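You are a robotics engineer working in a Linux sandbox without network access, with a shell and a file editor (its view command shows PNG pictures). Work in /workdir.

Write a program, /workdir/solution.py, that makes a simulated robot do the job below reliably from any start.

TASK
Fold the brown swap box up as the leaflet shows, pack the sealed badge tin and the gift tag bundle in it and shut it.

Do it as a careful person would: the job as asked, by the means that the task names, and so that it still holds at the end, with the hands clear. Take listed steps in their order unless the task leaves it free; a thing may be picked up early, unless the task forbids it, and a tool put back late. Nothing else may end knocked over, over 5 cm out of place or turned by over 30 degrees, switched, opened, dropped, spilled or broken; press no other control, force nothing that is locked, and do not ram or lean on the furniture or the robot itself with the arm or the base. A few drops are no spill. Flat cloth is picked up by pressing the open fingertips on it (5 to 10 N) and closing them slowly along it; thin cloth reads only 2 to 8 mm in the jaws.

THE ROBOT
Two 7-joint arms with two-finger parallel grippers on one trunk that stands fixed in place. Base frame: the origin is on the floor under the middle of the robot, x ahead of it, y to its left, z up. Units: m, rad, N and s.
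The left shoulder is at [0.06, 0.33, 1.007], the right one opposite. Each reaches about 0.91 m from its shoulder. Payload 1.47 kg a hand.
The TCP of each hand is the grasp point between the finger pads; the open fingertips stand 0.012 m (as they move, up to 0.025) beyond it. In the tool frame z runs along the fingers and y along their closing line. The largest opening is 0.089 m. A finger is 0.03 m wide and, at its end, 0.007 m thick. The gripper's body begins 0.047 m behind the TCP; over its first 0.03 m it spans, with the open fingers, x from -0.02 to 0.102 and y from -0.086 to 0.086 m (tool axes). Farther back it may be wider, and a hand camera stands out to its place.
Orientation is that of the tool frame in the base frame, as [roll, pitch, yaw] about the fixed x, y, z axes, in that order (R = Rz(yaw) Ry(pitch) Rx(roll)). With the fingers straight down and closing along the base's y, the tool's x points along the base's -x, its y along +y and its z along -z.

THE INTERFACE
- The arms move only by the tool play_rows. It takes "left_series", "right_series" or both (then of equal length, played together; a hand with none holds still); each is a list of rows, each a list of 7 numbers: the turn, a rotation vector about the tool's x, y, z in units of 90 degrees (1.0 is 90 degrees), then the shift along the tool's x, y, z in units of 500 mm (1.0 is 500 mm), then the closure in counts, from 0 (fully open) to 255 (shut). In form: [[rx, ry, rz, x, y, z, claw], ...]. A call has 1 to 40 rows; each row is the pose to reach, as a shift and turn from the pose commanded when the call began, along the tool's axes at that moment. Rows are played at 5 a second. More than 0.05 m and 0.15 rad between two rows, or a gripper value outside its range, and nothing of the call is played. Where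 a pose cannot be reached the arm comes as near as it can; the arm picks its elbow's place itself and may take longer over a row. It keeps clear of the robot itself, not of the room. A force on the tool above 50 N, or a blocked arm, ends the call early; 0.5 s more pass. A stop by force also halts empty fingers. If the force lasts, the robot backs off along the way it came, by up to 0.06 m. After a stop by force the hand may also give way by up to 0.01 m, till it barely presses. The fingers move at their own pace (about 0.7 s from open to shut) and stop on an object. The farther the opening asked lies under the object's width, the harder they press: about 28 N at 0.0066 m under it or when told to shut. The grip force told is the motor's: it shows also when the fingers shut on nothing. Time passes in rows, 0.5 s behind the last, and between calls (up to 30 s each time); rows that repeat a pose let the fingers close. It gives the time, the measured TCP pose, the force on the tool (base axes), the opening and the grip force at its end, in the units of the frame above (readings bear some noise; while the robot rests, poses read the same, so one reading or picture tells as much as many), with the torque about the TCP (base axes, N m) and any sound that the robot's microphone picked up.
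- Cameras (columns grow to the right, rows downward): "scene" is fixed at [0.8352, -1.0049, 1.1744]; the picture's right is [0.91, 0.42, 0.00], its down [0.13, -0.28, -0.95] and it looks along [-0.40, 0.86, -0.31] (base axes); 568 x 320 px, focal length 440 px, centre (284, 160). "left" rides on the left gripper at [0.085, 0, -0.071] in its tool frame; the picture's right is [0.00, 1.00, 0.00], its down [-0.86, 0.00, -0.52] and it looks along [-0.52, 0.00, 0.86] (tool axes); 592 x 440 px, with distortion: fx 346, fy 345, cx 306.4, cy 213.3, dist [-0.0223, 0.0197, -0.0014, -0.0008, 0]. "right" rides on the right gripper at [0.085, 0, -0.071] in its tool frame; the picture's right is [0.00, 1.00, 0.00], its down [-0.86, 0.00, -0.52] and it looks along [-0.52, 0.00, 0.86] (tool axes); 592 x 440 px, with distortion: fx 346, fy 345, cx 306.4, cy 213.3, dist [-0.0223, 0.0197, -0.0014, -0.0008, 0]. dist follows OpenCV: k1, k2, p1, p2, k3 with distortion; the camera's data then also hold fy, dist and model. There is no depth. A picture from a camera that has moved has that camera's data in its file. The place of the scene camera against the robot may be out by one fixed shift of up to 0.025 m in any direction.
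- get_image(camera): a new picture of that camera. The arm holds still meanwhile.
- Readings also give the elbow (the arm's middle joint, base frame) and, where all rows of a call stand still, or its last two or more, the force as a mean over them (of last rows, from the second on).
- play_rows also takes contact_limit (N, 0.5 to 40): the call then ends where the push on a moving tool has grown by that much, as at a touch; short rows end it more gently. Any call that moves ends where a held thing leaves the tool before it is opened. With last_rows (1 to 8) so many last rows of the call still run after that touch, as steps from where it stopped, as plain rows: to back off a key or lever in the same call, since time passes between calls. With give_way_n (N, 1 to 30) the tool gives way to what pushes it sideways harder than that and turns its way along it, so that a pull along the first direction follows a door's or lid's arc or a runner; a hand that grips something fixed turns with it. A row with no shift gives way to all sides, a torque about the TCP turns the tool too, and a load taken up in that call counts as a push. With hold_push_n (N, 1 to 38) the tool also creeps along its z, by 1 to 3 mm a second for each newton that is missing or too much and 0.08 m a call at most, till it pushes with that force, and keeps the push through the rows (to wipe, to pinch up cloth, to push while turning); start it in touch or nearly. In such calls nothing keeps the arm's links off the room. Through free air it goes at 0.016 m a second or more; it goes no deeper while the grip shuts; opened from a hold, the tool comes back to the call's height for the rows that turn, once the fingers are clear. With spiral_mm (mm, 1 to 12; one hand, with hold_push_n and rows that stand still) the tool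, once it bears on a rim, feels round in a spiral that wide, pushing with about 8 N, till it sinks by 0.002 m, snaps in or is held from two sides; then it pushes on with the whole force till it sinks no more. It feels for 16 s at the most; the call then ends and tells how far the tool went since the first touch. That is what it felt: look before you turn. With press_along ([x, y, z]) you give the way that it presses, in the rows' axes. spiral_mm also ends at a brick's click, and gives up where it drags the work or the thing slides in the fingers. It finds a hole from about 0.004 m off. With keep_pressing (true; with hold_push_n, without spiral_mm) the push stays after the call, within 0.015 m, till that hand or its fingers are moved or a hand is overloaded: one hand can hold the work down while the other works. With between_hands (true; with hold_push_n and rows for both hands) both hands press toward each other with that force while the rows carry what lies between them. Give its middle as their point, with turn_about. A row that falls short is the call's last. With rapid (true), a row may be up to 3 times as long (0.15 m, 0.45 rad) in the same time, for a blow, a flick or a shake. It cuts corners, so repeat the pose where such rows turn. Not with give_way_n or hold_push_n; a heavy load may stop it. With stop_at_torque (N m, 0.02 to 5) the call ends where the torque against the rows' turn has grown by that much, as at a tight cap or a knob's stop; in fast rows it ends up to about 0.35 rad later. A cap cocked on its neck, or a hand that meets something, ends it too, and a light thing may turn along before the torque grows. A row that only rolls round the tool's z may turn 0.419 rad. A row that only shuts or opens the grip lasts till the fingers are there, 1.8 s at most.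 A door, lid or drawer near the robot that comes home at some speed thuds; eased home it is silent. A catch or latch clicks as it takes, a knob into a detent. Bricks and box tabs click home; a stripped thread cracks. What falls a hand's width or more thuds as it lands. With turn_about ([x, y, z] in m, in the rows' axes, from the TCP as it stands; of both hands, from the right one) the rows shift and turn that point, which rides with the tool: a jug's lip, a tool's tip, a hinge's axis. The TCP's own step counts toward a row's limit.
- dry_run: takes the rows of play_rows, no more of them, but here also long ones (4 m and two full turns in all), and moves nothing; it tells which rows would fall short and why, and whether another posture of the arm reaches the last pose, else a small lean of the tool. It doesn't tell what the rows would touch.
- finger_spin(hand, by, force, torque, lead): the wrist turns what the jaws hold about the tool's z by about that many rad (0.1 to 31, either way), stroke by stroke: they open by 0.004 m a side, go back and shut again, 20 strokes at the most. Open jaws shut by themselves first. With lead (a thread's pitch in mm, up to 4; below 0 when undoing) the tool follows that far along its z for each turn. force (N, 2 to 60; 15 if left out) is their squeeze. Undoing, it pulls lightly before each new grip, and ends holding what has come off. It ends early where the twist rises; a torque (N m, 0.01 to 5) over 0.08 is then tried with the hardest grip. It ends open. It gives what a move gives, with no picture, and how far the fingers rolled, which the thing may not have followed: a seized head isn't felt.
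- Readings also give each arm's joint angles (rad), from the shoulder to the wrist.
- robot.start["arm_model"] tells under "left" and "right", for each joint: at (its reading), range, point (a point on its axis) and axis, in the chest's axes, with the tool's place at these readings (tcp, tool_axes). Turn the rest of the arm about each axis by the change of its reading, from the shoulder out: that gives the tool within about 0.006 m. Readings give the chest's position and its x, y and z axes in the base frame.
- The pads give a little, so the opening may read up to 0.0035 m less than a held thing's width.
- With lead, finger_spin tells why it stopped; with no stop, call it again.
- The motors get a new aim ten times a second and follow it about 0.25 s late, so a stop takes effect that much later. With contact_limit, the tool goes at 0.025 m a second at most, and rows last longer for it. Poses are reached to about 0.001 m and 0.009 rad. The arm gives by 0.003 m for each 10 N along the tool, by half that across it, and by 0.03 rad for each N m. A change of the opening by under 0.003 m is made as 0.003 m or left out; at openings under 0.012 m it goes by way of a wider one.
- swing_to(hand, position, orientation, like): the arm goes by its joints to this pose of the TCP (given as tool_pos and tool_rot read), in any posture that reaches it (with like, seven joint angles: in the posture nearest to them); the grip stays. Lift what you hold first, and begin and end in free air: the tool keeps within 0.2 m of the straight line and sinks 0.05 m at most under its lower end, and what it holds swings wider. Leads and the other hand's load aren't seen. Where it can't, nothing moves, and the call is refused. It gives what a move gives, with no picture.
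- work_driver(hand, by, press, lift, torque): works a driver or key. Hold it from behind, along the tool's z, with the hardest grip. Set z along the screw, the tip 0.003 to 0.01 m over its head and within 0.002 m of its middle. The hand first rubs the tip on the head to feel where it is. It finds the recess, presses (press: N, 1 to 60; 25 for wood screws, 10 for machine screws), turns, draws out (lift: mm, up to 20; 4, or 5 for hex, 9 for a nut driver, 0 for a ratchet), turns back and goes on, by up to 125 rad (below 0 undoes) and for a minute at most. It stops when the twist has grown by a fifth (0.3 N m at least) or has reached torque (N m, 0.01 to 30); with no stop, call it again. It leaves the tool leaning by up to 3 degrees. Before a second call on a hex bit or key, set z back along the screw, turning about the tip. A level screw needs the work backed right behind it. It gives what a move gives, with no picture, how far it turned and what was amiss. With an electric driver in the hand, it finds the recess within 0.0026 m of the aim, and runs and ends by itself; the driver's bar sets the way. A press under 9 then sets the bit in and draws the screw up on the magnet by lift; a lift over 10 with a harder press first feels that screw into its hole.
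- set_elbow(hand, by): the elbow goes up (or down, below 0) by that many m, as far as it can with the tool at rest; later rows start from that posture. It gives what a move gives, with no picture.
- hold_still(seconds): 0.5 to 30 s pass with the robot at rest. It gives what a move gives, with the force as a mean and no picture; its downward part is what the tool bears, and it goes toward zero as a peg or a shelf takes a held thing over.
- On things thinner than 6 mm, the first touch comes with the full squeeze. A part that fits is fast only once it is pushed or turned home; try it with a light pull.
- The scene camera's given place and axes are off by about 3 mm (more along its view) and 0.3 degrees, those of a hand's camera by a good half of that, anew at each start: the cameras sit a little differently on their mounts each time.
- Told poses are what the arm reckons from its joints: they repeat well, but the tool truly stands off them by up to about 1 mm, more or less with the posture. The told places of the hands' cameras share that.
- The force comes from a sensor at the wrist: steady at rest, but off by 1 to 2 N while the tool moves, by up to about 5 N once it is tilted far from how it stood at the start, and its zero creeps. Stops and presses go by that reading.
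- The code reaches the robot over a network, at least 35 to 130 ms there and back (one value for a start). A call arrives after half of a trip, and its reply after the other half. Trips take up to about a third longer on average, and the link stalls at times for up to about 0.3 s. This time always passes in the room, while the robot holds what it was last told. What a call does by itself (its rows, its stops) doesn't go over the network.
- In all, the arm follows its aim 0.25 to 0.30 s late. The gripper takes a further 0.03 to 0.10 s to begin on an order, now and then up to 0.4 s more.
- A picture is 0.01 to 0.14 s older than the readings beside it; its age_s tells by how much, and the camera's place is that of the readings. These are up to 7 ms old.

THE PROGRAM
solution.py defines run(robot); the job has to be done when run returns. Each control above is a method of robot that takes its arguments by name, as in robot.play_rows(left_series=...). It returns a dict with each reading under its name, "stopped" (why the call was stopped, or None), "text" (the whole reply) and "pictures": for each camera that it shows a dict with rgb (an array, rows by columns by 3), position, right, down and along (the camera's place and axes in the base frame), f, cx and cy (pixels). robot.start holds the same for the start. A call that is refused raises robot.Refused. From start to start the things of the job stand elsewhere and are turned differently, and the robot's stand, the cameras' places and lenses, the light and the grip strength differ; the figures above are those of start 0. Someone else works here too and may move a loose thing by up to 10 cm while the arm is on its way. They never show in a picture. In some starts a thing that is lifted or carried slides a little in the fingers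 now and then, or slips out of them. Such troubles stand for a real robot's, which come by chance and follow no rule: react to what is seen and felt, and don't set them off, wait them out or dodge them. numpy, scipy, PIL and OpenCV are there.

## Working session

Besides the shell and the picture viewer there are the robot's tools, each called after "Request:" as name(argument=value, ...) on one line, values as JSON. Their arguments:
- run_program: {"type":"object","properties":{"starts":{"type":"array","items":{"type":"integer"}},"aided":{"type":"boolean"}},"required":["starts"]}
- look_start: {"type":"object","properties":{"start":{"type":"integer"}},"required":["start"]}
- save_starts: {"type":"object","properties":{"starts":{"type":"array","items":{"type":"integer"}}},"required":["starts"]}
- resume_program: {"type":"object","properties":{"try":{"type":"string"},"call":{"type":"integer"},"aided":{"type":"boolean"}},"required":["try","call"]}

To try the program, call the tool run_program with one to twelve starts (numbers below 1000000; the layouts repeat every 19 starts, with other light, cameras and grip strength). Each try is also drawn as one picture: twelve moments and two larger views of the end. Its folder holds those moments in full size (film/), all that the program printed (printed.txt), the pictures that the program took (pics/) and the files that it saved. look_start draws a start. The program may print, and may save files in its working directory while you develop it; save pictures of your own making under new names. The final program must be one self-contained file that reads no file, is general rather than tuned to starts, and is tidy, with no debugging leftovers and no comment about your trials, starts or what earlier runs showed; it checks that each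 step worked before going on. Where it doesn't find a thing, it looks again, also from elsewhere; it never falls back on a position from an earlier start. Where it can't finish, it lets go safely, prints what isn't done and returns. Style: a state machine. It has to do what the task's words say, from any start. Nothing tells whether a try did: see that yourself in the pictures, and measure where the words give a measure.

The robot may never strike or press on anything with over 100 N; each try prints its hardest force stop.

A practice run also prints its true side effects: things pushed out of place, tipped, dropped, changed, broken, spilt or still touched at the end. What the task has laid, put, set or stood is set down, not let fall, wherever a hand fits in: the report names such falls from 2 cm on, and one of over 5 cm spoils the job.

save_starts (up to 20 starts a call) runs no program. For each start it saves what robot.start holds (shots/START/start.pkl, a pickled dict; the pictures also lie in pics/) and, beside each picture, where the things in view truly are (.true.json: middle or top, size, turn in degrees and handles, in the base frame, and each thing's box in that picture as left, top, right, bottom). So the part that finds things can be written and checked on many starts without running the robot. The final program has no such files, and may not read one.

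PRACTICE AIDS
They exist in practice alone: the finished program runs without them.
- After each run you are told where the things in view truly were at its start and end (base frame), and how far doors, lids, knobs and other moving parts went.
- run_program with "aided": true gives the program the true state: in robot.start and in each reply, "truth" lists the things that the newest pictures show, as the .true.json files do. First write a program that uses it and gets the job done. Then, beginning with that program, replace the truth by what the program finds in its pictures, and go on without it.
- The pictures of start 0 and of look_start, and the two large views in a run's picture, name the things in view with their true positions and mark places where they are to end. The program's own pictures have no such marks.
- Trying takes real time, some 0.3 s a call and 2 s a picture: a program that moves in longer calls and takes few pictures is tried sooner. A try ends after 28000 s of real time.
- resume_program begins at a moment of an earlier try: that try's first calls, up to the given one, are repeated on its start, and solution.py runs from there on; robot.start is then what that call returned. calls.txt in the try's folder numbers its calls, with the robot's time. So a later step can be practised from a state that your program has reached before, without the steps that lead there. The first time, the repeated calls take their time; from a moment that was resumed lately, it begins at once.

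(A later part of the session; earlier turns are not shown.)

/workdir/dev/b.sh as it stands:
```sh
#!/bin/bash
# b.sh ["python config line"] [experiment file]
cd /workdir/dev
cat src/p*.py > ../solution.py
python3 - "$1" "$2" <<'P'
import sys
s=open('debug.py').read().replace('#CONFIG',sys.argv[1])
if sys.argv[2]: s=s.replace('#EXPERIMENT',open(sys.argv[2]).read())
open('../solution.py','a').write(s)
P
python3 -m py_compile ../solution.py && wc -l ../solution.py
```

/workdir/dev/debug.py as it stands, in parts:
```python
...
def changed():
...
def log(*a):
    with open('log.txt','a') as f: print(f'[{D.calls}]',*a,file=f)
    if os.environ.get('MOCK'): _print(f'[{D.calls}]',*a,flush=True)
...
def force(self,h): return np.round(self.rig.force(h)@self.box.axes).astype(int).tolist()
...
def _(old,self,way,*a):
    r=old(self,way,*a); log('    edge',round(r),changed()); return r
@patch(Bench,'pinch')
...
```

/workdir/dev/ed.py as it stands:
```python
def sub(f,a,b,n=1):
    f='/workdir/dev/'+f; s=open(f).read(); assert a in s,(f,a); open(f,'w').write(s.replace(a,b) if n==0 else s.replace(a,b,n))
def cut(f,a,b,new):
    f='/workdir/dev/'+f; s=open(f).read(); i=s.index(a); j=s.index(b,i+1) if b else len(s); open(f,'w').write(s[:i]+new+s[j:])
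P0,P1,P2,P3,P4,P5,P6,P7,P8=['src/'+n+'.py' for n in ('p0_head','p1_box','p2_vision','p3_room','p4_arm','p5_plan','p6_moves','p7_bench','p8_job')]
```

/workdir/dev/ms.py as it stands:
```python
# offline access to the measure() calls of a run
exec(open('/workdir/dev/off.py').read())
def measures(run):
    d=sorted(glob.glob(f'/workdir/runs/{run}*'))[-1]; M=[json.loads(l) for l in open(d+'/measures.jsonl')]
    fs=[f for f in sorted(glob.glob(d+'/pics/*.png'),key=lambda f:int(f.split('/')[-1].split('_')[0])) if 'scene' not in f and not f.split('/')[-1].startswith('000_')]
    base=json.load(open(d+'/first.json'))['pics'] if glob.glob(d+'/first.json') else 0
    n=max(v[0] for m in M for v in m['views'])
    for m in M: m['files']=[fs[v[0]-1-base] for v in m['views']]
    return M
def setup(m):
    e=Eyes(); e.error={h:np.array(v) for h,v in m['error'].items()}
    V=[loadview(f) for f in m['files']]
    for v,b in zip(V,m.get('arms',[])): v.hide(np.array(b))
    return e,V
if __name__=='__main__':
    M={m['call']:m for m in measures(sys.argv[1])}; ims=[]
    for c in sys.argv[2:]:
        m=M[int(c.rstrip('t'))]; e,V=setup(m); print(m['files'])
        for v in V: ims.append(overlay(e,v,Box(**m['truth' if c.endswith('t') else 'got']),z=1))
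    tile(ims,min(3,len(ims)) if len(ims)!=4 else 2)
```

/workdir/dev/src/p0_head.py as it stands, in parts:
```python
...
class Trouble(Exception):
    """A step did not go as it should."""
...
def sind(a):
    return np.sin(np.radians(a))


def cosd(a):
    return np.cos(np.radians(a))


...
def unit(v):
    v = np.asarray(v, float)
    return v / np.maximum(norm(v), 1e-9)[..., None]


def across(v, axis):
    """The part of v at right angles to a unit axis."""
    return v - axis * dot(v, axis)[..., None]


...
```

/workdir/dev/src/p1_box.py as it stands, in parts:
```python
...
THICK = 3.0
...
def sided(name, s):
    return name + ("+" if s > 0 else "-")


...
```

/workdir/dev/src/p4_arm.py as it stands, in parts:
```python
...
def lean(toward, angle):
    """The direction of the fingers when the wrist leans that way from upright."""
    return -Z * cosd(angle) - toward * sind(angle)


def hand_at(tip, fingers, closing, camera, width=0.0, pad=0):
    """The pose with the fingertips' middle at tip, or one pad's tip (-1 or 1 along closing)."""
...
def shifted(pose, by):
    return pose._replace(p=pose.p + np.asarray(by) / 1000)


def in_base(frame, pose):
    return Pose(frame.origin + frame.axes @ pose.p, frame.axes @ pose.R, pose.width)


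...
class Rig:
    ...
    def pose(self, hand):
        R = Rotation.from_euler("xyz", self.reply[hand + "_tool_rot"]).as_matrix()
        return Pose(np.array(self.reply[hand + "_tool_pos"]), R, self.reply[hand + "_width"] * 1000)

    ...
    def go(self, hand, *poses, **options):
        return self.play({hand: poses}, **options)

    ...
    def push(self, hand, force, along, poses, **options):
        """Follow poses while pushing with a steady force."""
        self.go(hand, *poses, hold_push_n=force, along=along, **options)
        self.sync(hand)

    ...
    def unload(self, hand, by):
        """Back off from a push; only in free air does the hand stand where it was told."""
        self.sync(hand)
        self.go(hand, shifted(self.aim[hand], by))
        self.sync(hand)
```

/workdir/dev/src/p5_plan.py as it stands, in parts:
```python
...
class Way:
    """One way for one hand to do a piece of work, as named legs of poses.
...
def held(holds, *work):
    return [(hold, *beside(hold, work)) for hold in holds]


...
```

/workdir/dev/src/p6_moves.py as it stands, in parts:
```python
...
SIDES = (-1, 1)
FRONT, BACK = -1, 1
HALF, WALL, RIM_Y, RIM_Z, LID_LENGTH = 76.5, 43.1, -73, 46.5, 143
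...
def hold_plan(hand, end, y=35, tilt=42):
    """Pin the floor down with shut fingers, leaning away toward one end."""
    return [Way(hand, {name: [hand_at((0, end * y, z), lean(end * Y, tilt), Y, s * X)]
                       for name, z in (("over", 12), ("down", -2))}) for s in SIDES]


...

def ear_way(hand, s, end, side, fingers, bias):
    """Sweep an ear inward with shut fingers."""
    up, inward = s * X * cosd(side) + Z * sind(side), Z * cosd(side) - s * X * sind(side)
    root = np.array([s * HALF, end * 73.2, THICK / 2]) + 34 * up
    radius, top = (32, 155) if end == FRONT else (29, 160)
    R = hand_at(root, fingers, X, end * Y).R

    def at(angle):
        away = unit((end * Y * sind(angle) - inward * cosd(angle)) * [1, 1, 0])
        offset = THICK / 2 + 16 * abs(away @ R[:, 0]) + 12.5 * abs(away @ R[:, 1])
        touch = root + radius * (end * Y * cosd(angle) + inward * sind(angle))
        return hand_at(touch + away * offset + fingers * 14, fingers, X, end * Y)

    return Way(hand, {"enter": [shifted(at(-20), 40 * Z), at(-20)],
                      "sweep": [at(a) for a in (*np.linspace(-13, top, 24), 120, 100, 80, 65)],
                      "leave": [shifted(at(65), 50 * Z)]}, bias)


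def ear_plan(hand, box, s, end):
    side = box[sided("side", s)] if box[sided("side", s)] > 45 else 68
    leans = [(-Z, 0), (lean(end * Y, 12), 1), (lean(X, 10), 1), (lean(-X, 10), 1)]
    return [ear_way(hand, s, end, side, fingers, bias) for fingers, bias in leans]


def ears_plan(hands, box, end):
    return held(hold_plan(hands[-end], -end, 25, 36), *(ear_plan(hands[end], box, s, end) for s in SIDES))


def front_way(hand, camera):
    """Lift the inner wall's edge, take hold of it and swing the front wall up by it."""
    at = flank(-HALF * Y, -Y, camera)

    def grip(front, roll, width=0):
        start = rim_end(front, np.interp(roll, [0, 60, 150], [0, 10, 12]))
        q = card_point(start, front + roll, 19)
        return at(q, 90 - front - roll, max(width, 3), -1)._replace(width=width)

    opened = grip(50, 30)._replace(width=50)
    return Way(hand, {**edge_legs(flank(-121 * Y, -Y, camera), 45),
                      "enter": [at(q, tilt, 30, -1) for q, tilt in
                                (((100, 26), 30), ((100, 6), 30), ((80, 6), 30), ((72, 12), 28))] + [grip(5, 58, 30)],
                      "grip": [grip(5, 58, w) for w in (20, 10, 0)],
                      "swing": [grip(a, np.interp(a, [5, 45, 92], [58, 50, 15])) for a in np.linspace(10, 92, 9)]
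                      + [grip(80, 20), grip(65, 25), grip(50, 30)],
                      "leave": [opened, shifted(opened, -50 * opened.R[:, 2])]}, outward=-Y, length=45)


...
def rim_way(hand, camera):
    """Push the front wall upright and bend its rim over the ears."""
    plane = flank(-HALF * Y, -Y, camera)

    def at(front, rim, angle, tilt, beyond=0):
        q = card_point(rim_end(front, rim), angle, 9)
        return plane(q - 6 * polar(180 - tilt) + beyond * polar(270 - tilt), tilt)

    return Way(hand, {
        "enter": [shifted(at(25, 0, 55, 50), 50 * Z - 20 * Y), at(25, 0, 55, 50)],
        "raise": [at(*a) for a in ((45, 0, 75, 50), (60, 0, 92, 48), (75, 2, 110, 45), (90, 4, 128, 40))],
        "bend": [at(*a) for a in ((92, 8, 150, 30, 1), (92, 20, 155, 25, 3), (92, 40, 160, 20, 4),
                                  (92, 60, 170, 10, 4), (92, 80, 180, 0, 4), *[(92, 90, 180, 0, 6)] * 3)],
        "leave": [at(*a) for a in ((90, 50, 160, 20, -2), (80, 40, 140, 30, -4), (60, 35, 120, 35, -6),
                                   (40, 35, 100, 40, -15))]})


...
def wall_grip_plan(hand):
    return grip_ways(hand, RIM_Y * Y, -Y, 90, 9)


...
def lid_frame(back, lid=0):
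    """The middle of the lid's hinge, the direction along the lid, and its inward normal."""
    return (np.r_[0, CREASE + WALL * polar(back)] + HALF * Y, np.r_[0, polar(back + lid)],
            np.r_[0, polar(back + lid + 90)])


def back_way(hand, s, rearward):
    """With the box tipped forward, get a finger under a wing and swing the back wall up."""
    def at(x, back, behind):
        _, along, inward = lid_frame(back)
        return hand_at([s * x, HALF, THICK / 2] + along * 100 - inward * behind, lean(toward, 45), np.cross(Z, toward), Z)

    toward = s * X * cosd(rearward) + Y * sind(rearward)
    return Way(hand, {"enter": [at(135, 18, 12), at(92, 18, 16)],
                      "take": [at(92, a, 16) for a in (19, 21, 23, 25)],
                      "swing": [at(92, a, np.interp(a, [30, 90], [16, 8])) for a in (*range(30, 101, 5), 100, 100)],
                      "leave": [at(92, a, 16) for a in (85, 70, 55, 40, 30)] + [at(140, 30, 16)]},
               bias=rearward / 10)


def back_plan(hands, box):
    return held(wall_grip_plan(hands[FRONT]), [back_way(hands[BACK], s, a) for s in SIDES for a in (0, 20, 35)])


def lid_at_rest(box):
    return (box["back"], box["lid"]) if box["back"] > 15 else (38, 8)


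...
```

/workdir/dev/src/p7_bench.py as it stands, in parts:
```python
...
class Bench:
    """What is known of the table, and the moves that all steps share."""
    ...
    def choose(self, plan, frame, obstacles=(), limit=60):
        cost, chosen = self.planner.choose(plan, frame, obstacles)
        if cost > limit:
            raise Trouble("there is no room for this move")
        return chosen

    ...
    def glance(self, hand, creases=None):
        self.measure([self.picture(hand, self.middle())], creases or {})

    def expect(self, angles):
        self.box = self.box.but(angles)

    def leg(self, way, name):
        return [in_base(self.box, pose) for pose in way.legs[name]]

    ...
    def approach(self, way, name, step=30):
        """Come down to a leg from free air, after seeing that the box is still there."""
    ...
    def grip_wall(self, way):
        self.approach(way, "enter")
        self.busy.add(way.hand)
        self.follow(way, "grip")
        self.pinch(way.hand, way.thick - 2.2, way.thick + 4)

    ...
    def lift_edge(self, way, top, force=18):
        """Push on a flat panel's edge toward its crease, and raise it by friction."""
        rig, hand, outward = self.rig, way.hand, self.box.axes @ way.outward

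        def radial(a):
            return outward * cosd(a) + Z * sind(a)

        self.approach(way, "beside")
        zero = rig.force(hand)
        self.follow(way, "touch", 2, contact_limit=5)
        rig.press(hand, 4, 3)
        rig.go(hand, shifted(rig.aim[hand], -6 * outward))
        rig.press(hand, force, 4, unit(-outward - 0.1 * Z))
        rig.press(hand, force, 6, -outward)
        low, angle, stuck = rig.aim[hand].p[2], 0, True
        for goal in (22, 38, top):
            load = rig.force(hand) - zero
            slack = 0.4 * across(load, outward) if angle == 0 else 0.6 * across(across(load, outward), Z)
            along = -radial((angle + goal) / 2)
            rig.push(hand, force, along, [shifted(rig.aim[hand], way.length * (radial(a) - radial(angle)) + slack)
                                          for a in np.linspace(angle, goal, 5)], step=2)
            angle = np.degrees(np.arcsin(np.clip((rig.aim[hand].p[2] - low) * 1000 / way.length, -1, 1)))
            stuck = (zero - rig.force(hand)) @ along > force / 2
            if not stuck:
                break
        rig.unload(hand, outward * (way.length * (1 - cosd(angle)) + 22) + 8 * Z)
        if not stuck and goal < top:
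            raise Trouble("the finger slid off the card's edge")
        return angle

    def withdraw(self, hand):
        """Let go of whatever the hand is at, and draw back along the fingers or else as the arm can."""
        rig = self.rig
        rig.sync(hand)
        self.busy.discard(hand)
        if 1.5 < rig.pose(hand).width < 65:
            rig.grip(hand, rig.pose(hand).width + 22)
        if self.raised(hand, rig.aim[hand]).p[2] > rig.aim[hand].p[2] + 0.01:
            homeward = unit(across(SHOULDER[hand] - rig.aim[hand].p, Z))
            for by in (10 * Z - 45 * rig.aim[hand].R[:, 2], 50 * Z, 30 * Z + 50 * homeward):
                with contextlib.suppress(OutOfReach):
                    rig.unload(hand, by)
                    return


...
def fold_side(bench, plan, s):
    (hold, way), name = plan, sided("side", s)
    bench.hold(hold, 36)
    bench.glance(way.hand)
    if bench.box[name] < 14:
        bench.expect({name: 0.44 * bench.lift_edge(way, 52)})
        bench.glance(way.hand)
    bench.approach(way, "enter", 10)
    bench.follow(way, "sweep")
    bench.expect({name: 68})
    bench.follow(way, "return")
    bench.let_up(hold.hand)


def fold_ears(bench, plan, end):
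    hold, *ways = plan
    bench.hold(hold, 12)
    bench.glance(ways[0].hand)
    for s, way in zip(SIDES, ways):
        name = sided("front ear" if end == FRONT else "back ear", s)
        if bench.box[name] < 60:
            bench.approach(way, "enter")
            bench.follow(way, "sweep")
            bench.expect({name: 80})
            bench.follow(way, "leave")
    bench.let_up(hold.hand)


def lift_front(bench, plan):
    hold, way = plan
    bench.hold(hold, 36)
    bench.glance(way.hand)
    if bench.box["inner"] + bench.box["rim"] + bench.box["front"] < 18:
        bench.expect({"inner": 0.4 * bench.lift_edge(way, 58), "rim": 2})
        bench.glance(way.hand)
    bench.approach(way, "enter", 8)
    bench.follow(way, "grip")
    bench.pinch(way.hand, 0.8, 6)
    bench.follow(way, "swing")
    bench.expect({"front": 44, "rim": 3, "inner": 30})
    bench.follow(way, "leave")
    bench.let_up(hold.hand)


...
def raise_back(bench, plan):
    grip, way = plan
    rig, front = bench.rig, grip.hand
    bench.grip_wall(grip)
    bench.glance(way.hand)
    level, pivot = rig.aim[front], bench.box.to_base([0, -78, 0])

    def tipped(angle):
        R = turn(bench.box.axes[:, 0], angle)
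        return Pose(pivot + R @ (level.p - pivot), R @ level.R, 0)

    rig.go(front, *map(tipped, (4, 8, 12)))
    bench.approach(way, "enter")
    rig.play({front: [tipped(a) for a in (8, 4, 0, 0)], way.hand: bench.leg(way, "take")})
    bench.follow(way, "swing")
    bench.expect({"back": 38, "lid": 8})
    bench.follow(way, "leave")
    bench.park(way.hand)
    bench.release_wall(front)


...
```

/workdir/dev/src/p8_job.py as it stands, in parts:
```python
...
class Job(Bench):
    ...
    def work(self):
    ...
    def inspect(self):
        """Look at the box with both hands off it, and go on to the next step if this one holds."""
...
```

Request:
resume_program(try="061_start10", call=268, aided=true)

```text
start 10: the program ran to its end; ended at 607 s after 30 calls; force stops 0; side effects: swap box inner is still touched; picture: runs/065_start10/film.png
truly, at the start (base frame, m): brown swap box middle [0.553, 0.015, 0.736], turned -22.0 degrees; sealed badge tin middle [0.817, 0.031, 0.743], turned -119.0 degrees; brown swap box inside top [0.554, 0.016, 0.738], turned -22.0 degrees; gift tag bundle middle [0.451, 0.208, 0.743], turned -78.0 degrees; brown swap box left lid wing middle [0.544, 0.228, 0.736], turned to 0.0 degrees (shut 90.0, open 0.0); brown swap box left back ear middle [0.499, 0.142, 0.736], turned to 0.0 degrees (shut 90.0, open 0.0); brown swap box inner wall middle [0.498, -0.122, 0.736], turned to 0.0 degrees (shut 90.0, open 0.0); brown swap box wall top middle [0.507, -0.099, 0.736], turned to 0.0 degrees (shut 90.0, open 0.0); brown swap box front wall middle [0.517, -0.076, 0.736], turned to -0.0 degrees (shut 90.0, open 0.0); brown swap box lid middle [0.625, 0.192, 0.736], turned to 0.0 degrees (shut 90.0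, open 0.0); brown swap box lid flap middle [0.658, 0.274, 0.736], turned to 0.0 degrees (shut 90.0, open 0.0); brown swap box left front ear middle [0.425, -0.042, 0.736], turned to -0.0 degrees (shut 90.0, open 0.0); brown swap box back wall middle [0.59, 0.106, 0.736], turned to -0.0 degrees (shut 90.0, open 0.0); brown swap box right front ear middle [0.607, -0.115, 0.736], turned to -0.0 degrees (shut 90.0, open 0.0); brown swap box left side middle [0.462, 0.051, 0.736], turned to 0.0 degrees (shut 90.0, open 0.0); tape measure case middle [0.319, 0.007, 0.771], turned -30.0 degrees
truly, at the end (base frame, m): brown swap box middle [0.599, 0.039, 0.745], turned -20.0 degrees; sealed badge tin middle [0.817, 0.031, 0.743], turned -119.0 degrees; brown swap box inside top [0.599, 0.04, 0.746], turned -20.0 degrees; gift tag bundle middle [0.362, 0.102, 0.743], turned -180.0 degrees; brown swap box left front ear middle [0.514, -0.018, 0.766], turned to 71.8 degrees (shut 90.0, open 0.0); brown swap box right front ear middle [0.624, -0.058, 0.777], turned to 71.4 degrees (shut 90.0, open 0.0); brown swap box inner wall middle [0.554, -0.081, 0.765], turned to 85.0 degrees (shut 90.0, open 0.0); brown swap box wall top middle [0.558, -0.077, 0.744], turned to 2.0 degrees (shut 90.0, open 0.0); brown swap box front wall middle [0.566, -0.054, 0.744], turned to 0.6 degrees (shut 90.0, open 0.0); brown swap box left side middle [0.519, 0.067, 0.758], turned to 72.2 degrees (shut 90.0, open 0.0); brown swap box right side middle [0.675, 0.011, 0.773], turned to 71.3 degrees (shut 90.0, open 0.0); tape measure case middle [0.319, 0.007, 0.771], turned -30.0 degrees; brown swap box left back ear middle [0.566, 0.133, 0.768], turned to 77.1 degrees (shut 90.0, open 0.0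); brown swap box right back ear middle [0.68, 0.093, 0.779], turned to 75.7 degrees (shut 90.0, open 0.0); brown swap box back wall middle [0.632, 0.131, 0.746], turned to -0.6 degrees (shut 90.0, open 0.0); felt pen middle [0.856, -0.156, 0.86], turned -45.0 degrees
truly, parts that move: brown swap box left lid wing turns from 90 (shut) to 0 (open) degrees: 0 at the start, 0 to 0.1 on the way, 0.1 at the end; brown swap box left back ear turns from 90 (shut) to 0 (open) degrees: 0 at the start, -15.3 to 111.9 on the way, 77.1 at the end; brown swap box inner wall turns from 90 (shut) to 0 (open) degrees: 0 at the start, 0 to 85 on the way, 85 at the end; brown swap box wall top turns from 90 (shut) to 0 (open) degrees: 0 at the start, 0 to 16.2 on the way, 2 at the end; brown swap box front wall turns from 90 (shut) to 0 (open) degrees: -0 at the start, -0.1 to 90.4 on the way, 0.6 at the end; brown swap box lid turns from 90 (shut) to 0 (open) degrees: 0 at the start, -0.1 to 0.1 on the way, 0.1 at the end; brown swap box lid flap turns from 90 (shut) to 0 (open) degrees: 0 at the start, 0 to 0 on the way, 0 at the end; brown swap box left front ear turns from 90 (shut) to 0 (open) degrees: -0 at the start, -15.3 to 89.9 on the way, 71.8 at the end
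Trying to roll the inner wall in: the fingers shut to 4.9 mm, so they missed the card
```

```bash
cd /workdir; head -n 16 runs/065_start10/trace.txt; cd dev; python3 ms.py 061_start6 241 251
```

```text
269 swin  R[-88,-600,305] w88 F[1,0,0] S-=66 S+=65 FE-=72 FE+=72 BE-=77 BE+=76 FW=40 WT=3 IW=19 @(567, -31, -21) 
270 swin  L[-12,85,128] w89 F[0,0,0]  
272 play  L[5,83,63] w89 F[-1,0,0]  
273 play  L[-1,74,38] w64 F[0,1,4] S-=89 S+=85 FE-=84 FE+=78 BE-=86 BE+=86 FW=34 
274 play hold_pu=10 keep_pr=True L[1,73,33] w66 F[-1,0,7] S-=92 S+=89 FE-=88 FE+=84 
275 swin  l[1,73,29] w65 F[-1,0,9] R[-133,-39,260] w88 F[0,0,1] S+=92 FE+=88 BE-=88 
277 swin  l[1,73,28] w65 F[-1,0,9] R[-9,-169,132] w88 F[0,1,0]  
278 play  l[1,73,28] w65 F[-1,0,9] R[-10,-160,125] w0 F[0,1,0]  
279 play  l[2,73,28] w66 F[0,0,10] R[0,-151,75] w0 F[0,1,0]  
280 play  l[0,50,26] w65 F[-2,0,8] R[-1,-156,25] w0 F[-1,-3,2] FE+=82 BE-=112 BE+=109 FW=10 WT=5 IW=29 @(576, -10, -21) 
281 play  l[-1,48,20] w66 F[-2,0,8] R[-1,-100,57] w0 F[1,-1,1] FE+=88 BE-=110 BE+=107 FW=65 WT=7 
282 play  l[0,49,18] w66 F[-1,0,7] R[-2,-89,44] w0 F[-2,-3,7] FE-=90 FE+=90 BE-=107 FW=90 IW=24 
283 play  l[0,48,17] w66 F[-1,0,7] R[-1,-149,54] w0 F[0,1,0] FW=46 WT=5 
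284 play  l[0,48,17] w66 F[-1,0,6] R[-15,-161,122] w0 F[0,0,0]  
285 swin  l[0,48,17] w66 F[-1,-1,7] R[-125,-56,252] w0 F[1,0,0]  
286 play  l[0,48,17] w66 F[-1,-1,7] R[-133,-60,260] w89 F[1,0,0]  
['/workdir/runs/061_start6/pics/281_left.png']
['/workdir/runs/061_start6/pics/287_left.png', '/workdir/runs/061_start6/pics/292_right.png']
```

View /workdir/pics/s.png

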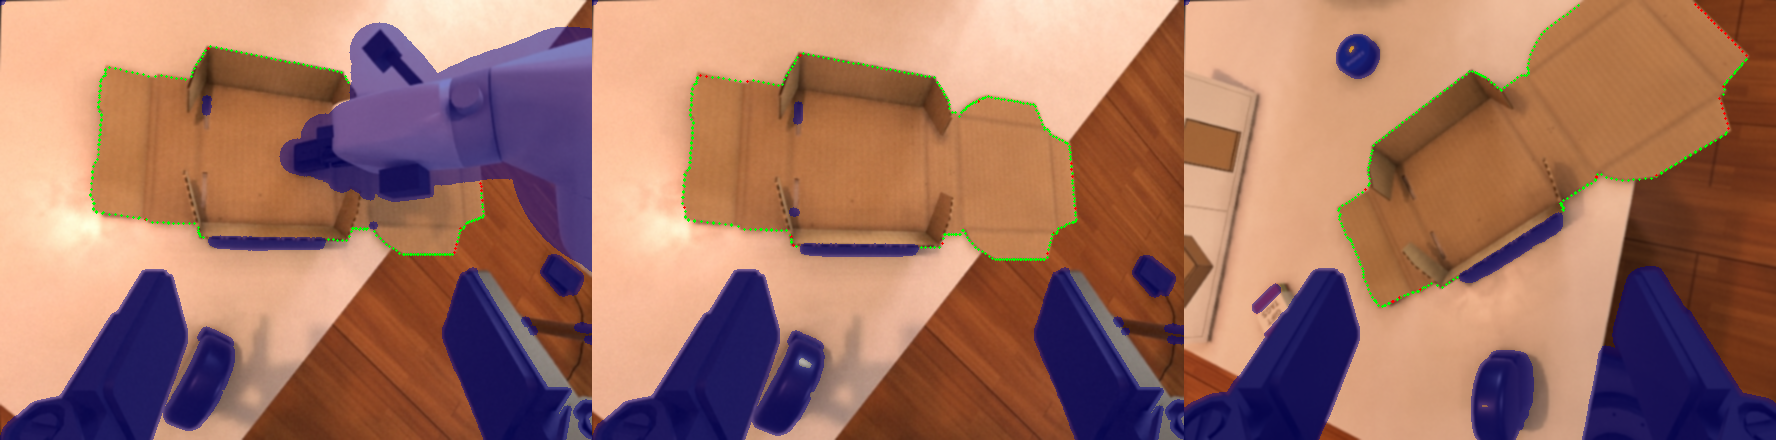

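```bash
cd /workdir/dev
python3 - <<'E'
exec(open('/workdir/dev/ed.py').read())
sub(P6,'''"enter": [shifted(at(25, 0, 55, 50), 50 * Z - 20 * Y), at(25, 0, 55, 50)],''','''"enter": [backed(at(20, 0, 45, 52), 55), at(20, 0, 45, 52)],''')
sub(P4,"def in_base(","def backed(pose, by):\n    return shifted(pose, -by * pose.R[:, 2])\n\n\ndef in_base(")
sub(P6,"shifted(opened, -50 * opened.R[:, 2])","backed(opened, 50)")
cut(P7,"        low, angle, stuck = rig.aim[hand].p[2], 0, True","    def withdraw(",'''        low, angle, flat = rig.aim[hand].p[2], 0, True
        for goal in (22, 38, top):
            load = rig.force(hand) - zero
            if load @ radial(angle) < force / 2:
                break
            slack = 0.4 * across(load, outward) if angle == 0 else 0.6 * across(across(load, outward), Z)
            path = [shifted(rig.aim[hand], way.length * (radial(a) - radial(angle)) + slack)
                    for a in np.linspace(angle, goal, 5)]
            rig.push(hand, force, -radial((angle + goal) / 2), path, step=2)
            angle = np.degrees(np.arcsin(np.clip((rig.aim[hand].p[2] - low) * 1000 / way.length, -1, 1)))
        rig.unload(hand, outward * (way.length * (1 - cosd(angle)) + 22) + 8 * Z)
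        if 0 < angle < top - 10:
            raise Trouble("the finger slid off the card's edge")

''')
sub(P7,"        low, angle, flat = rig.aim[hand].p[2], 0, True","        low, angle = rig.aim[hand].p[2], 0")
sub(P7,'''and raise it by friction."""''','''and raise it by friction; a raised edge gives way at once."""''')
sub(P7,"        bench.expect({name: 0.44 * bench.lift_edge(way, 52)})\n","        bench.lift_edge(way, 52)\n        bench.expect({name: 23})\n")
sub(P7,'''        bench.expect({"inner": 0.4 * bench.lift_edge(way, 58), "rim": 2})\n''','''        bench.lift_edge(way, 58)\n        bench.expect({"inner": 22, "rim": 2})\n''')
sub('debug.py',"log('    edge',round(r),changed())","log('    edge',changed())")
cut(P6,"def back_way(","def back_plan(",'''def back_way(hand, s, rearward):
    """With the box tipped forward, get a finger under a wing's root and swing the back wall up."""
    def at(x, back, behind):
        _, along, inward = lid_frame(back)
        return hand_at([s * x, HALF, THICK / 2] + along * 70 - inward * behind, lean(toward, 55), np.cross(Z, toward), Z)

    toward = s * X * cosd(rearward) + Y * sind(rearward)
    return Way(hand, {"enter": [at(130, 18, 8), at(84, 18, 10)],
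                      "take": [at(84, a, 12) for a in (19, 21, 23, 25)],
                      "swing": [at(84, a, np.interp(a, [30, 90], [14, 8])) for a in (*range(30, 101, 5), 100, 100)],
                      "leave": [at(84, a, 16) for a in (85, 70, 55, 40, 35)] + [at(140, 35, 16)]},
               bias=rearward / 10)


''')
E
cat > x2.py <<'E'
def experiment(job):
    old=Bench.follow
    def follow(self,way,name,*a,**k):
        if name!='swing': return old(self,way,name,*a,**k)
        log('bias',way.bias,way.p[0])
        for p in self.leg(way,name)[::2]: self.rig.go(way.hand,p)
    Bench.follow=follow
    job.work(); job.inspect()
E
./b.sh "RESUME=('061_start8',363)" x2.py
```

```text
2157 ../solution.py
```

Request:
resume_program(try="061_start8", call=363, aided=true)

```text
start 8: the program ran to its end; ended at 767 s after 37 calls; force stops 0; side effects: none; picture: runs/066_start8/film.png
truly, at the start (base frame, m): brown swap box middle [0.525, 0.1, 0.736], turned -39.0 degrees; sealed badge tin middle [0.788, -0.113, 0.743], turned 87.0 degrees; brown swap box inside top [0.526, 0.102, 0.738], turned -39.0 degrees; gift tag bundle middle [0.622, 0.253, 0.746], turned -51.0 degrees; brown swap box left back ear middle [0.51, 0.238, 0.737], turned to 0.0 degrees (shut 90.0, open 0.0); brown swap box left lid wing middle [0.578, 0.307, 0.736], turned to 0.0 degrees (shut 90.0, open 0.0); brown swap box left side middle [0.449, 0.162, 0.736], turned to 0.0 degrees (shut 90.0, open 0.0); brown swap box back wall middle [0.587, 0.177, 0.736], turned to -0.0 degrees (shut 90.0, open 0.0); brown swap box lid middle [0.645, 0.249, 0.736], turned to 0.0 degrees (shut 90.0, open 0.0); brown swap box left front ear middle [0.386, 0.084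, 0.736], turned to 0.0 degrees (shut 90.0, open 0.0); brown swap box lid flap middle [0.701, 0.318, 0.736], turned to 0.0 degrees (shut 90.0, open 0.0); brown swap box front wall middle [0.463, 0.024, 0.736], turned to -0.0 degrees (shut 90.0, open 0.0); brown swap box right lid wing middle [0.716, 0.196, 0.736], turned to 0.0 degrees (shut 90.0, open 0.0); brown swap box right back ear middle [0.662, 0.115, 0.736], turned to 0.0 degrees (shut 90.0, open 0.0); tape measure case middle [0.319, 0.007, 0.771], turned -30.0 degrees; brown swap box wall top middle [0.447, 0.005, 0.736], turned to 0.0 degrees (shut 90.0, open 0.0)
truly, at the end (base frame, m): brown swap box middle [0.553, 0.07, 0.736], turned 14.0 degrees; sealed badge tin middle [0.788, -0.113, 0.743], turned 87.0 degrees; brown swap box inside top [0.553, 0.072, 0.738], turned 14.0 degrees; gift tag bundle middle [0.511, -0.198, 0.743], turned 180.0 degrees; brown swap box lid flap middle [0.511, 0.244, 0.907], turned to 0.0 degrees (shut 90.0, open 0.0); brown swap box left lid wing middle [0.434, 0.188, 0.829], turned to 1.2 degrees (shut 90.0, open 0.0); brown swap box lid middle [0.52, 0.208, 0.827], turned to 29.1 degrees (shut 90.0, open 0.0); brown swap box left back ear middle [0.484, 0.131, 0.758], turned to 83.5 degrees (shut 90.0, open 0.0); tape measure case middle [0.319, 0.007, 0.771], turned -30.0 degrees; brown swap box left side middle [0.479, 0.052, 0.758], turned to 88.8 degrees (shut 90.0, open 0.0); brown swap box right lid wing middle [0.605, 0.23, 0.829], turned to 0.0 degrees (shut 90.0, open 0.0); brown swap box back wall middle [0.531, 0.162, 0.749], turned to 35.8 degrees (shut 90.0, open 0.0); brown swap box right back ear middle [0.587, 0.156, 0.758], turned to 83.5 degrees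 (shut 90.0, open 0.0); brown swap box wall top middle [0.571, -0.001, 0.78], turned to 81.9 degrees (shut 90.0, open 0.0); brown swap box inner wall middle [0.57, 0.002, 0.759], turned to 97.1 degrees (shut 90.0, open 0.0); brown swap box front wall middle [0.572, -0.005, 0.758], turned to 89.4 degrees (shut 90.0, open 0.0)
truly, parts that move: brown swap box left back ear turns from 90 (shut) to 0 (open) degrees: 0 at the start, -14.2 to 92.4 on the way, 83.5 at the end; brown swap box left lid wing turns from 90 (shut) to 0 (open) degrees: 0 at the start, 0 to 12.3 on the way, 1.2 at the end; brown swap box left side turns from 90 (shut) to 0 (open) degrees: 0 at the start, 0 to 142 on the way, 88.8 at the end; brown swap box back wall turns from 90 (shut) to 0 (open) degrees: -0 at the start, -1.3 to 86.6 on the way, 35.8 at the end; brown swap box lid turns from 90 (shut) to 0 (open) degrees: 0 at the start, -0.5 to 68.4 on the way, 29.1 at the end; brown swap box left front ear turns from 90 (shut) to 0 (open) degrees: 0 at the start, -14.2 to 90.8 on the way, 89.5 at the end; brown swap box lid flap turns from 90 (shut) to 0 (open) degrees: 0 at the start, 0 to 0 on the way, 0 at the end; brown swap box front wall turns from 90 (shut) to 0 (open) degrees: -0 at the start, -0.1 to 90.7 on the way, 89.4 at the end
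```

```bash
cd /workdir; cat runs/066_start8/log.txt; sed -n '6,26p' runs/066_start8/trace.txt
```

```text
[363] == raise the back wall  t=0 tin err(3,-3) tilt 0
[363]     cost 34 1l:take{roll: 3, trunk: 29}
[370]     pinch 9.7 
[372]   see l50 m=0.94 err(-1.2,1.4,0.3)
[378] bias 0.0 [-0.14985509  0.14554609  0.02942542]
[388]     l leave [0, -1, 1] BE-=84 BE+=84 WT=83 IW=97 BW=36 LID=27 off(-2,2,0)
[400]   see r51+l52 m=0.84 err(-0.3,0.3,0.0) BW 36/36 LID 28/29
370 play  R[-1,-74,14] w10 F[0,0,0]  
371 swin  L[-144,131,251] w88 F[1,-1,1] r[-1,-74,14] w10 F[0,0,0]  
373 play  R[0,-74,15] w10 F[0,0,0]  @(554, 68, 14) 
374 swin  L[-163,167,133] w88 F[0,-1,1] r[0,-74,14] w10 F[0,0,0]  
375 play  L[-153,167,126] w0 F[0,-1,1] r[0,-74,14] w10 F[0,0,0]  
376 play  L[-131,150,15] w0 F[0,-1,1] r[0,-74,14] w10 F[0,0,0]  
377 play  L[-86,149,14] w0 F[0,-1,1] r[0,-74,14] w10 F[0,0,0]  
378 play  L[-90,144,19] w0 F[0,-1,-3] R[-1,-74,16] w10 F[1,0,3] FW=91 BW=15 LID=10 W-=8 @(555, 72, 13) 
379 play  L[-90,143,23] w0 F[0,-1,-4] r[0,-74,16] w10 F[1,-1,4]  
380 play  L[-91,139,35] w0 F[-1,1,-4] r[0,-75,17] w11 F[1,-2,4] BW=18 LID=12 
381 play  L[-90,135,46] w0 F[-1,3,-4] r[-1,-75,17] w12 F[2,-5,4] BE+=77 BW=20 LID=14 W-=11 
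382 play  L[-90,129,54] w0 F[-2,6,-3] r[0,-76,16] w13 F[2,-7,4] LID=20 @(557, 69, 14) 
383 play  L[-90,119,62] w0 F[-2,7,-3] r[0,-76,16] w14 F[2,-8,3] BE-=80 BE+=79 BW=23 LID=45 
384 play  L[-89,109,67] w0 F[-2,8,-3] r[0,-76,15] w14 F[3,-9,3] BW=26 LID=68 @(557, 67, 14) 
385 play  L[-91,86,71] w0 F[-2,1,-2] r[1,-74,16] w10 F[2,-3,4] BE-=88 BE+=88 WT=83 IW=97 BW=74 LID=35 W-=3 @(556, 69, 13) 
386 play  L[-91,75,71] w0 F[-2,2,-2] r[1,-73,16] w10 F[3,-3,4] BW=86 LID=27 
387 play  L[-91,75,71] w0 F[-2,2,-2] r[1,-73,16] w10 F[3,-3,4]  
388 play  L[-143,144,29] w0 F[0,-1,1] r[1,-74,15] w10 F[1,-1,3] BE-=84 BE+=84 BW=36 W-=1 @(554, 70, 14) 
389 play  L[-174,173,202] w0 F[1,-1,1] r[0,-74,15] w10 F[0,-1,3]  
390 swin  L[-157,544,293] w0 F[0,0,0] r[0,-74,15] w10 F[0,-1,4] LID=29 
391 play  L[-157,543,305] w89 F[0,0,0] r[0,-74,15] w10 F[0,-1,4]  
```

```bash
cd /workdir/dev
cat > x3.py <<'E'
def ear_way2(hand, s, end, side, fingers, bias):
    up, inward = s * X * cosd(side) + Z * sind(side), Z * cosd(side) - s * X * sind(side)
    root = np.array([s * HALF, end * 73.2, THICK / 2]) + 34 * up
    radius = 29
    R = hand_at(root, fingers, X, end * Y).R
    def at(angle):
        away = unit((end * Y * sind(angle) - inward * cosd(angle)) * [1, 1, 0])
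        offset = THICK / 2 + 16 * abs(away @ R[:, 0]) + 12.5 * abs(away @ R[:, 1])
        touch = root + radius * (end * Y * cosd(angle) + inward * sind(angle))
        return hand_at(touch + away * offset + fingers * 14, fingers, X, end * Y)
    return Way(hand, {"enter": [shifted(at(60), 40 * Z), at(60)],
                      "sweep": [at(a) for a in np.linspace(70, 160, 10)], "more":[at(a) for a in (168,176,184,192,200)],
                      "back":[at(a) for a in (160,140,120,100,80)],
                      "leave": [shifted(at(80), 50 * Z)]}, bias)
def experiment(job):
    grip,way=job.choose(job.todo[0].plan(job.hands,job.box),job.box,limit=999)
    job.grip_wall(grip); job.glance(way.hand)
    for s in SIDES:
        w=ear_way2(way.hand,s,BACK,88,-Z,0)
        job.approach(w,'enter'); job.follow(w,'sweep')
        for p in job.leg(w,'more'): job.rig.go(w.hand,p)
        job.follow(w,'back'); job.follow(w,'leave')
    job.grip_wall=lambda w:None
    old=Bench.follow
    def follow(self,way,name,*a,**k):
        if name!='swing': return old(self,way,name,*a,**k)
        for p in self.leg(way,name)[::2]: self.rig.go(way.hand,p)
    Bench.follow=follow
    raise_back(job,(grip,way))
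E
./b.sh "RESUME=('061_start8',363)" x3.py
```

```text
2178 ../solution.py
```

Request:
resume_program(try="061_start8", call=363, aided=true)

```text
start 8: the program ran to its end; ended at 790 s after 58 calls; force stops 0; side effects: none; picture: runs/067_start8/film.png
truly, at the start (base frame, m): brown swap box middle [0.525, 0.1, 0.736], turned -39.0 degrees; sealed badge tin middle [0.788, -0.113, 0.743], turned 87.0 degrees; brown swap box inside top [0.526, 0.102, 0.738], turned -39.0 degrees; gift tag bundle middle [0.622, 0.253, 0.746], turned -51.0 degrees; brown swap box left back ear middle [0.51, 0.238, 0.737], turned to 0.0 degrees (shut 90.0, open 0.0); brown swap box left lid wing middle [0.578, 0.307, 0.736], turned to 0.0 degrees (shut 90.0, open 0.0); brown swap box left side middle [0.449, 0.162, 0.736], turned to 0.0 degrees (shut 90.0, open 0.0); brown swap box back wall middle [0.587, 0.177, 0.736], turned to -0.0 degrees (shut 90.0, open 0.0); brown swap box lid middle [0.645, 0.249, 0.736], turned to 0.0 degrees (shut 90.0, open 0.0); brown swap box left front ear middle [0.386, 0.084, 0.736], turned to 0.0 degrees (shut 90.0, open 0.0); brown swap box lid flap middle [0.701, 0.318, 0.736], turned to 0.0 degrees (shut 90.0, open 0.0); brown swap box front wall middle [0.463, 0.024, 0.736], turned to -0.0 degrees (shut 90.0, open 0.0); brown swap box right lid wing middle [0.716, 0.196, 0.736], turned to 0.0 degrees (shut 90.0, open 0.0); brown swap box right back ear middle [0.662, 0.115, 0.736], turned to 0.0 degrees (shut 90.0, open 0.0); tape measure case middle [0.319, 0.007, 0.771], turned -30.0 degrees; brown swap box wall top middle [0.447, 0.005, 0.736], turned to 0.0 degrees (shut 90.0, open 0.0)
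truly, at the end (base frame, m): brown swap box middle [0.553, 0.071, 0.736], turned 14.0 degrees; sealed badge tin middle [0.788, -0.113, 0.743], turned 87.0 degrees; brown swap box inside top [0.553, 0.073, 0.738], turned 14.0 degrees; gift tag bundle middle [0.511, -0.198, 0.743], turned 180.0 degrees; brown swap box wall top middle [0.571, 0.0, 0.78], turned to 84.4 degrees (shut 90.0, open 0.0); brown swap box inner wall middle [0.57, 0.004, 0.759], turned to 94.6 degrees (shut 90.0, open 0.0); brown swap box front wall middle [0.572, -0.003, 0.758], turned to 89.3 degrees (shut 90.0, open 0.0); brown swap box right front ear middle [0.619, 0.012, 0.758], turned to 89.5 degrees (shut 90.0, open 0.0); brown swap box right side middle [0.628, 0.09, 0.758], turned to 88.9 degrees (shut 90.0, open 0.0); brown swap box left side middle [0.478, 0.053, 0.758], turned to 88.9 degrees (shut 90.0, open 0.0); brown swap box right back ear middle [0.587, 0.152, 0.758], turned to 96.9 degrees (shut 90.0, open 0.0); brown swap box left back ear middle [0.485, 0.126, 0.758], turned to 97.8 degrees (shut 90.0, open 0.0); brown swap box back wall middle [0.53, 0.162, 0.75], turned to 37.8 degrees (shut 90.0, open 0.0); brown swap box lid middle [0.513, 0.233, 0.807], turned to 0.1 degrees (shut 90.0, open 0.0); tape measure case middle [0.319, 0.007, 0.771], turned -30.0 degrees; brown swap box right lid wing middle [0.598, 0.257, 0.809], turned to 0.1 degrees (shut 90.0, open 0.0)
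truly, parts that move: brown swap box left back ear turns from 90 (shut) to 0 (open) degrees: 0 at the start, 0 to 172 on the way, 97.8 at the end; brown swap box left lid wing turns from 90 (shut) to 0 (open) degrees: 0 at the start, 0 to 8.4 on the way, 1.5 at the end; brown swap box left side turns from 90 (shut) to 0 (open) degrees: 0 at the start, 0 to 88.9 on the way, 88.9 at the end; brown swap box back wall turns from 90 (shut) to 0 (open) degrees: -0 at the start, -1.3 to 91.2 on the way, 37.8 at the end; brown swap box lid turns from 90 (shut) to 0 (open) degrees: 0 at the start, -0.5 to 12.6 on the way, 0.1 at the end; brown swap box left front ear turns from 90 (shut) to 0 (open) degrees: 0 at the start, 0 to 0 on the way, 0 at the end; brown swap box lid flap turns from 90 (shut) to 0 (open) degrees: 0 at the start, 0 to 0 on the way, 0 at the end; brown swap box front wall turns from 90 (shut) to 0 (open) degrees: -0 at the start, -0 to 90.6 on the way, 89.3 at the end
```

```bash
cd /workdir; sed -n '10,56p' runs/067_start8/trace.txt | sed 's/ r\[[^F]*F/ rF/' | grep '='
```

```text
377 play  L[-51,53,22] w0 F[1,1,0] rF[0,0,0] BE-=157 
378 play  L[-55,50,22] w0 F[1,1,0] rF[0,-1,0] BE-=167 
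379 play  L[-58,48,22] w0 F[3,2,0] rF[-2,-2,1] BE-=172 
383 play  L[-53,99,22] w0 F[0,0,0] rF[0,0,0] BE-=98 @(553, 72, 14) 
389 play  L[48,55,22] w0 F[-1,1,0] rF[1,-1,0] BE+=153 
390 play  L[53,51,21] w0 F[-1,1,0] rF[1,-1,0] BE+=164 
391 play  L[57,48,22] w0 F[-2,0,1] rF[2,-1,0] BE+=172 
395 play  L[51,100,23] w0 F[0,0,0] rF[0,0,0] BE+=97 @(553, 72, 14) 
406 play  L[-87,142,20] w0 F[-1,-2,-3] R[1,-74,16] w10 F[1,1,3] FW=91 BW=21 LID=5 W-=4 @(553, 74, 13) 
407 play  L[-88,141,24] w0 F[0,-2,-2] rF[1,1,3] BW=24 
408 play  L[-89,136,36] w0 F[-1,-2,-3] rF[1,0,3] BW=35 
409 play  L[-89,129,48] w0 F[-1,-1,-2] rF[1,0,3] BW=47 @(555, 72, 13) 
410 play  L[-87,120,56] w0 F[-2,0,-2] rF[2,-1,3] BW=58 
411 play  L[-84,110,64] w0 F[-1,0,0] rF[1,-1,1] BW=71 @(553, 72, 14) 
412 play  L[-84,98,69] w0 F[0,0,0] rF[0,-1,1] BW=80 
413 play  L[-84,85,72] w0 F[0,1,0] rF[0,-2,1] BW=91 
414 play  L[-83,80,71] w0 F[0,4,0] rF[1,-5,0] BE+=99 LID=13 W-=8 @(554, 68, 15) 
415 play  L[-83,80,71] w0 F[-1,4,0] rF[1,-5,0] BE-=103 BE+=103 
416 play  L[-139,143,29] w0 F[0,-1,1] rF[0,0,0] BE-=98 BE+=97 FW=89 BW=38 LID=0 W-=2 @(553, 72, 14) 
420 play  R[0,-73,15] w35 F[0,0,0] WT=84 
```

```bash
cd /workdir/dev
python3 - <<'E'
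exec(open('/workdir/dev/ed.py').read())
sub(P6,'''def ear_way(hand, s, end, side, fingers, bias):
    """Sweep an ear inward with shut fingers."""''','''def ear_way(hand, s, end, side, first, top, fingers, bias):
    """Sweep an ear inward with shut fingers, from the angle first to the angle top."""''')
sub(P6,"    radius, top = (32, 155) if end == FRONT else (29, 160)\n","    radius = 32 if end == FRONT else 29\n")
sub(P6,'''{"enter": [shifted(at(-20), 40 * Z), at(-20)],
                      "sweep": [at(a) for a in (*np.linspace(-13, top, 24), 120, 100, 80, 65)],''','''{"enter": [shifted(at(first), 40 * Z), at(first)],
                      "sweep": [at(a) for a in (*np.arange(first + 7, top, 7), top, top, 140, 120, 100, 80, 65)],''')
sub(P6,"def ear_plan(hand, box, s, end):","def ear_plan(hand, box, s, end, first, top):")
sub(P6,"ear_way(hand, s, end, side, fingers, bias) for","ear_way(hand, s, end, side, first, top, fingers, bias) for")
sub(P6,"    return held(hold_plan(hands[-end], -end, 25, 36), *(ear_plan(hands[end], box, s, end) for s in SIDES))",
"    top = 153 if end == FRONT else 158\n    return held(hold_plan(hands[-end], -end, 25, 36), *(ear_plan(hands[end], box, s, end, -20, top) for s in SIDES))")
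cut(P6,"def back_way(","def lid_at_rest(",'''def back_way(hand, s, rearward):
    """With the box tipped forward, get a finger under a wing's root and swing the back wall up."""
    def at(x, back, behind):
        _, along, inward = lid_frame(back)
        return hand_at([s * x, HALF, THICK / 2] + along * 82 - inward * behind, lean(toward, 47), np.cross(Z, toward), Z)

    toward = s * X * cosd(rearward) + Y * sind(rearward)
    return Way(hand, {"enter": [at(135, 18, 9), at(90, 18, 12)],
                      "take": [at(90, a, 14) for a in (19, 21, 23, 25)],
                      "swing": [at(90, a, np.interp(a, [30, 90], [15, 8])) for a in (*range(30, 96, 5), 95, 95)],
                      "leave": [at(90, a, 16) for a in (85, 70, 55, 40, 32)] + [at(140, 32, 16)]},
               bias=rearward / 10)


def back_plan(hands, box):
    """The back ears are first pressed flat: while they stand out over the crease they jam the back wall."""
    return held(wall_grip_plan(hands[FRONT]), [back_way(hands[BACK], s, a) for s in SIDES for a in (0, 20, 35)],
                *(ear_plan(hands[BACK], box, s, BACK, 50, 171) for s in SIDES))


''')
sub(P6,'else (38, 8)','else (38, 2)')
sub(P7,'''            bench.approach(way, "enter")
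            bench.follow(way, "sweep")
            bench.expect({name: 80})
            bench.follow(way, "leave")
''','''            sweep_ear(bench, way, {name: 75})
''')
sub(P7,"def fold_ears(",'''def sweep_ear(bench, way, result):
    bench.approach(way, "enter")
    bench.follow(way, "sweep")
    bench.expect(result)
    bench.follow(way, "leave")


def fold_ears(''')
sub(P7,"    grip, way = plan\n    rig, front = bench.rig, grip.hand\n    bench.grip_wall(grip)\n    bench.glance(way.hand)\n",
'''    grip, way, *ears = plan
    rig, front = bench.rig, grip.hand
    bench.grip_wall(grip)
    bench.glance(way.hand)
    for s, ear in zip(SIDES, ears):
        sweep_ear(bench, ear, {sided("back ear", s): 92})
''')
sub(P7,'{"back": 38, "lid": 8}','{"back": 38, "lid": 2}')
E
./b.sh "RESUME=('061_start8',346); ONCE=True"
```

```text
2158 ../solution.py
```

Request:
resume_program(try="061_start8", call=346, aided=true)

```text
start 8: the program ran to its end; ended at 1254 s after 303 calls; force stops 0; side effects: none; picture: runs/068_start8/film.png
truly, at the start (base frame, m): brown swap box middle [0.525, 0.1, 0.736], turned -39.0 degrees; sealed badge tin middle [0.788, -0.113, 0.743], turned 87.0 degrees; brown swap box inside top [0.526, 0.102, 0.738], turned -39.0 degrees; gift tag bundle middle [0.622, 0.253, 0.746], turned -51.0 degrees; brown swap box left back ear middle [0.51, 0.238, 0.737], turned to 0.0 degrees (shut 90.0, open 0.0); brown swap box left lid wing middle [0.578, 0.307, 0.736], turned to 0.0 degrees (shut 90.0, open 0.0); brown swap box left side middle [0.449, 0.162, 0.736], turned to 0.0 degrees (shut 90.0, open 0.0); brown swap box back wall middle [0.587, 0.177, 0.736], turned to -0.0 degrees (shut 90.0, open 0.0); brown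 swap box lid middle [0.645, 0.249, 0.736], turned to 0.0 degrees (shut 90.0, open 0.0); brown swap box left front ear middle [0.386, 0.084, 0.736], turned to 0.0 degrees (shut 90.0, open 0.0); brown swap box lid flap middle [0.701, 0.318, 0.736], turned to 0.0 degrees (shut 90.0, open 0.0); brown swap box front wall middle [0.463, 0.024, 0.736], turned to -0.0 degrees (shut 90.0, open 0.0); brown swap box right lid wing middle [0.716, 0.196, 0.736], turned to 0.0 degrees (shut 90.0, open 0.0); brown swap box right back ear middle [0.662, 0.115, 0.736], turned to 0.0 degrees (shut 90.0, open 0.0); tape measure case middle [0.319, 0.007, 0.771], turned -30.0 degrees; brown swap box wall top middle [0.447, 0.005, 0.736], turned to 0.0 degrees (shut 90.0, open 0.0)
truly, at the end (base frame, m): brown swap box middle [0.618, -0.171, 0.736], turned 7.0 degrees; brown swap box inside top [0.618, -0.17, 0.738], turned 7.0 degrees
truly, parts that move: brown swap box left back ear turns from 90 (shut) to 0 (open) degrees: 0 at the start, -14.2 to 92.4 on the way, 90.1 at the end; brown swap box left lid wing turns from 90 (shut) to 0 (open) degrees: 0 at the start, 0 to 172 on the way, 93.4 at the end; brown swap box left side turns from 90 (shut) to 0 (open) degrees: 0 at the start, 0 to 142 on the way, 89 at the end; brown swap box back wall turns from 90 (shut) to 0 (open) degrees: -0 at the start, -1.3 to 90.6 on the way, 87.6 at the end; brown swap box lid turns from 90 (shut) to 0 (open) degrees: 0 at the start, -0.4 to 92.4 on the way, 92.4 at the end; brown swap box left front ear turns from 90 (shut) to 0 (open) degrees: 0 at the start, -14.2 to 90.8 on the way, 89.5 at the end; brown swap box lid flap turns from 90 (shut) to 0 (open) degrees: 0 at the start, -1.3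 to 114.3 on the way, 87.2 at the end; brown swap box front wall turns from 90 (shut) to 0 (open) degrees: -0 at the start, -0.1 to 90.7 on the way, 89.4 at the end
The box is folded, packed and shut.
```

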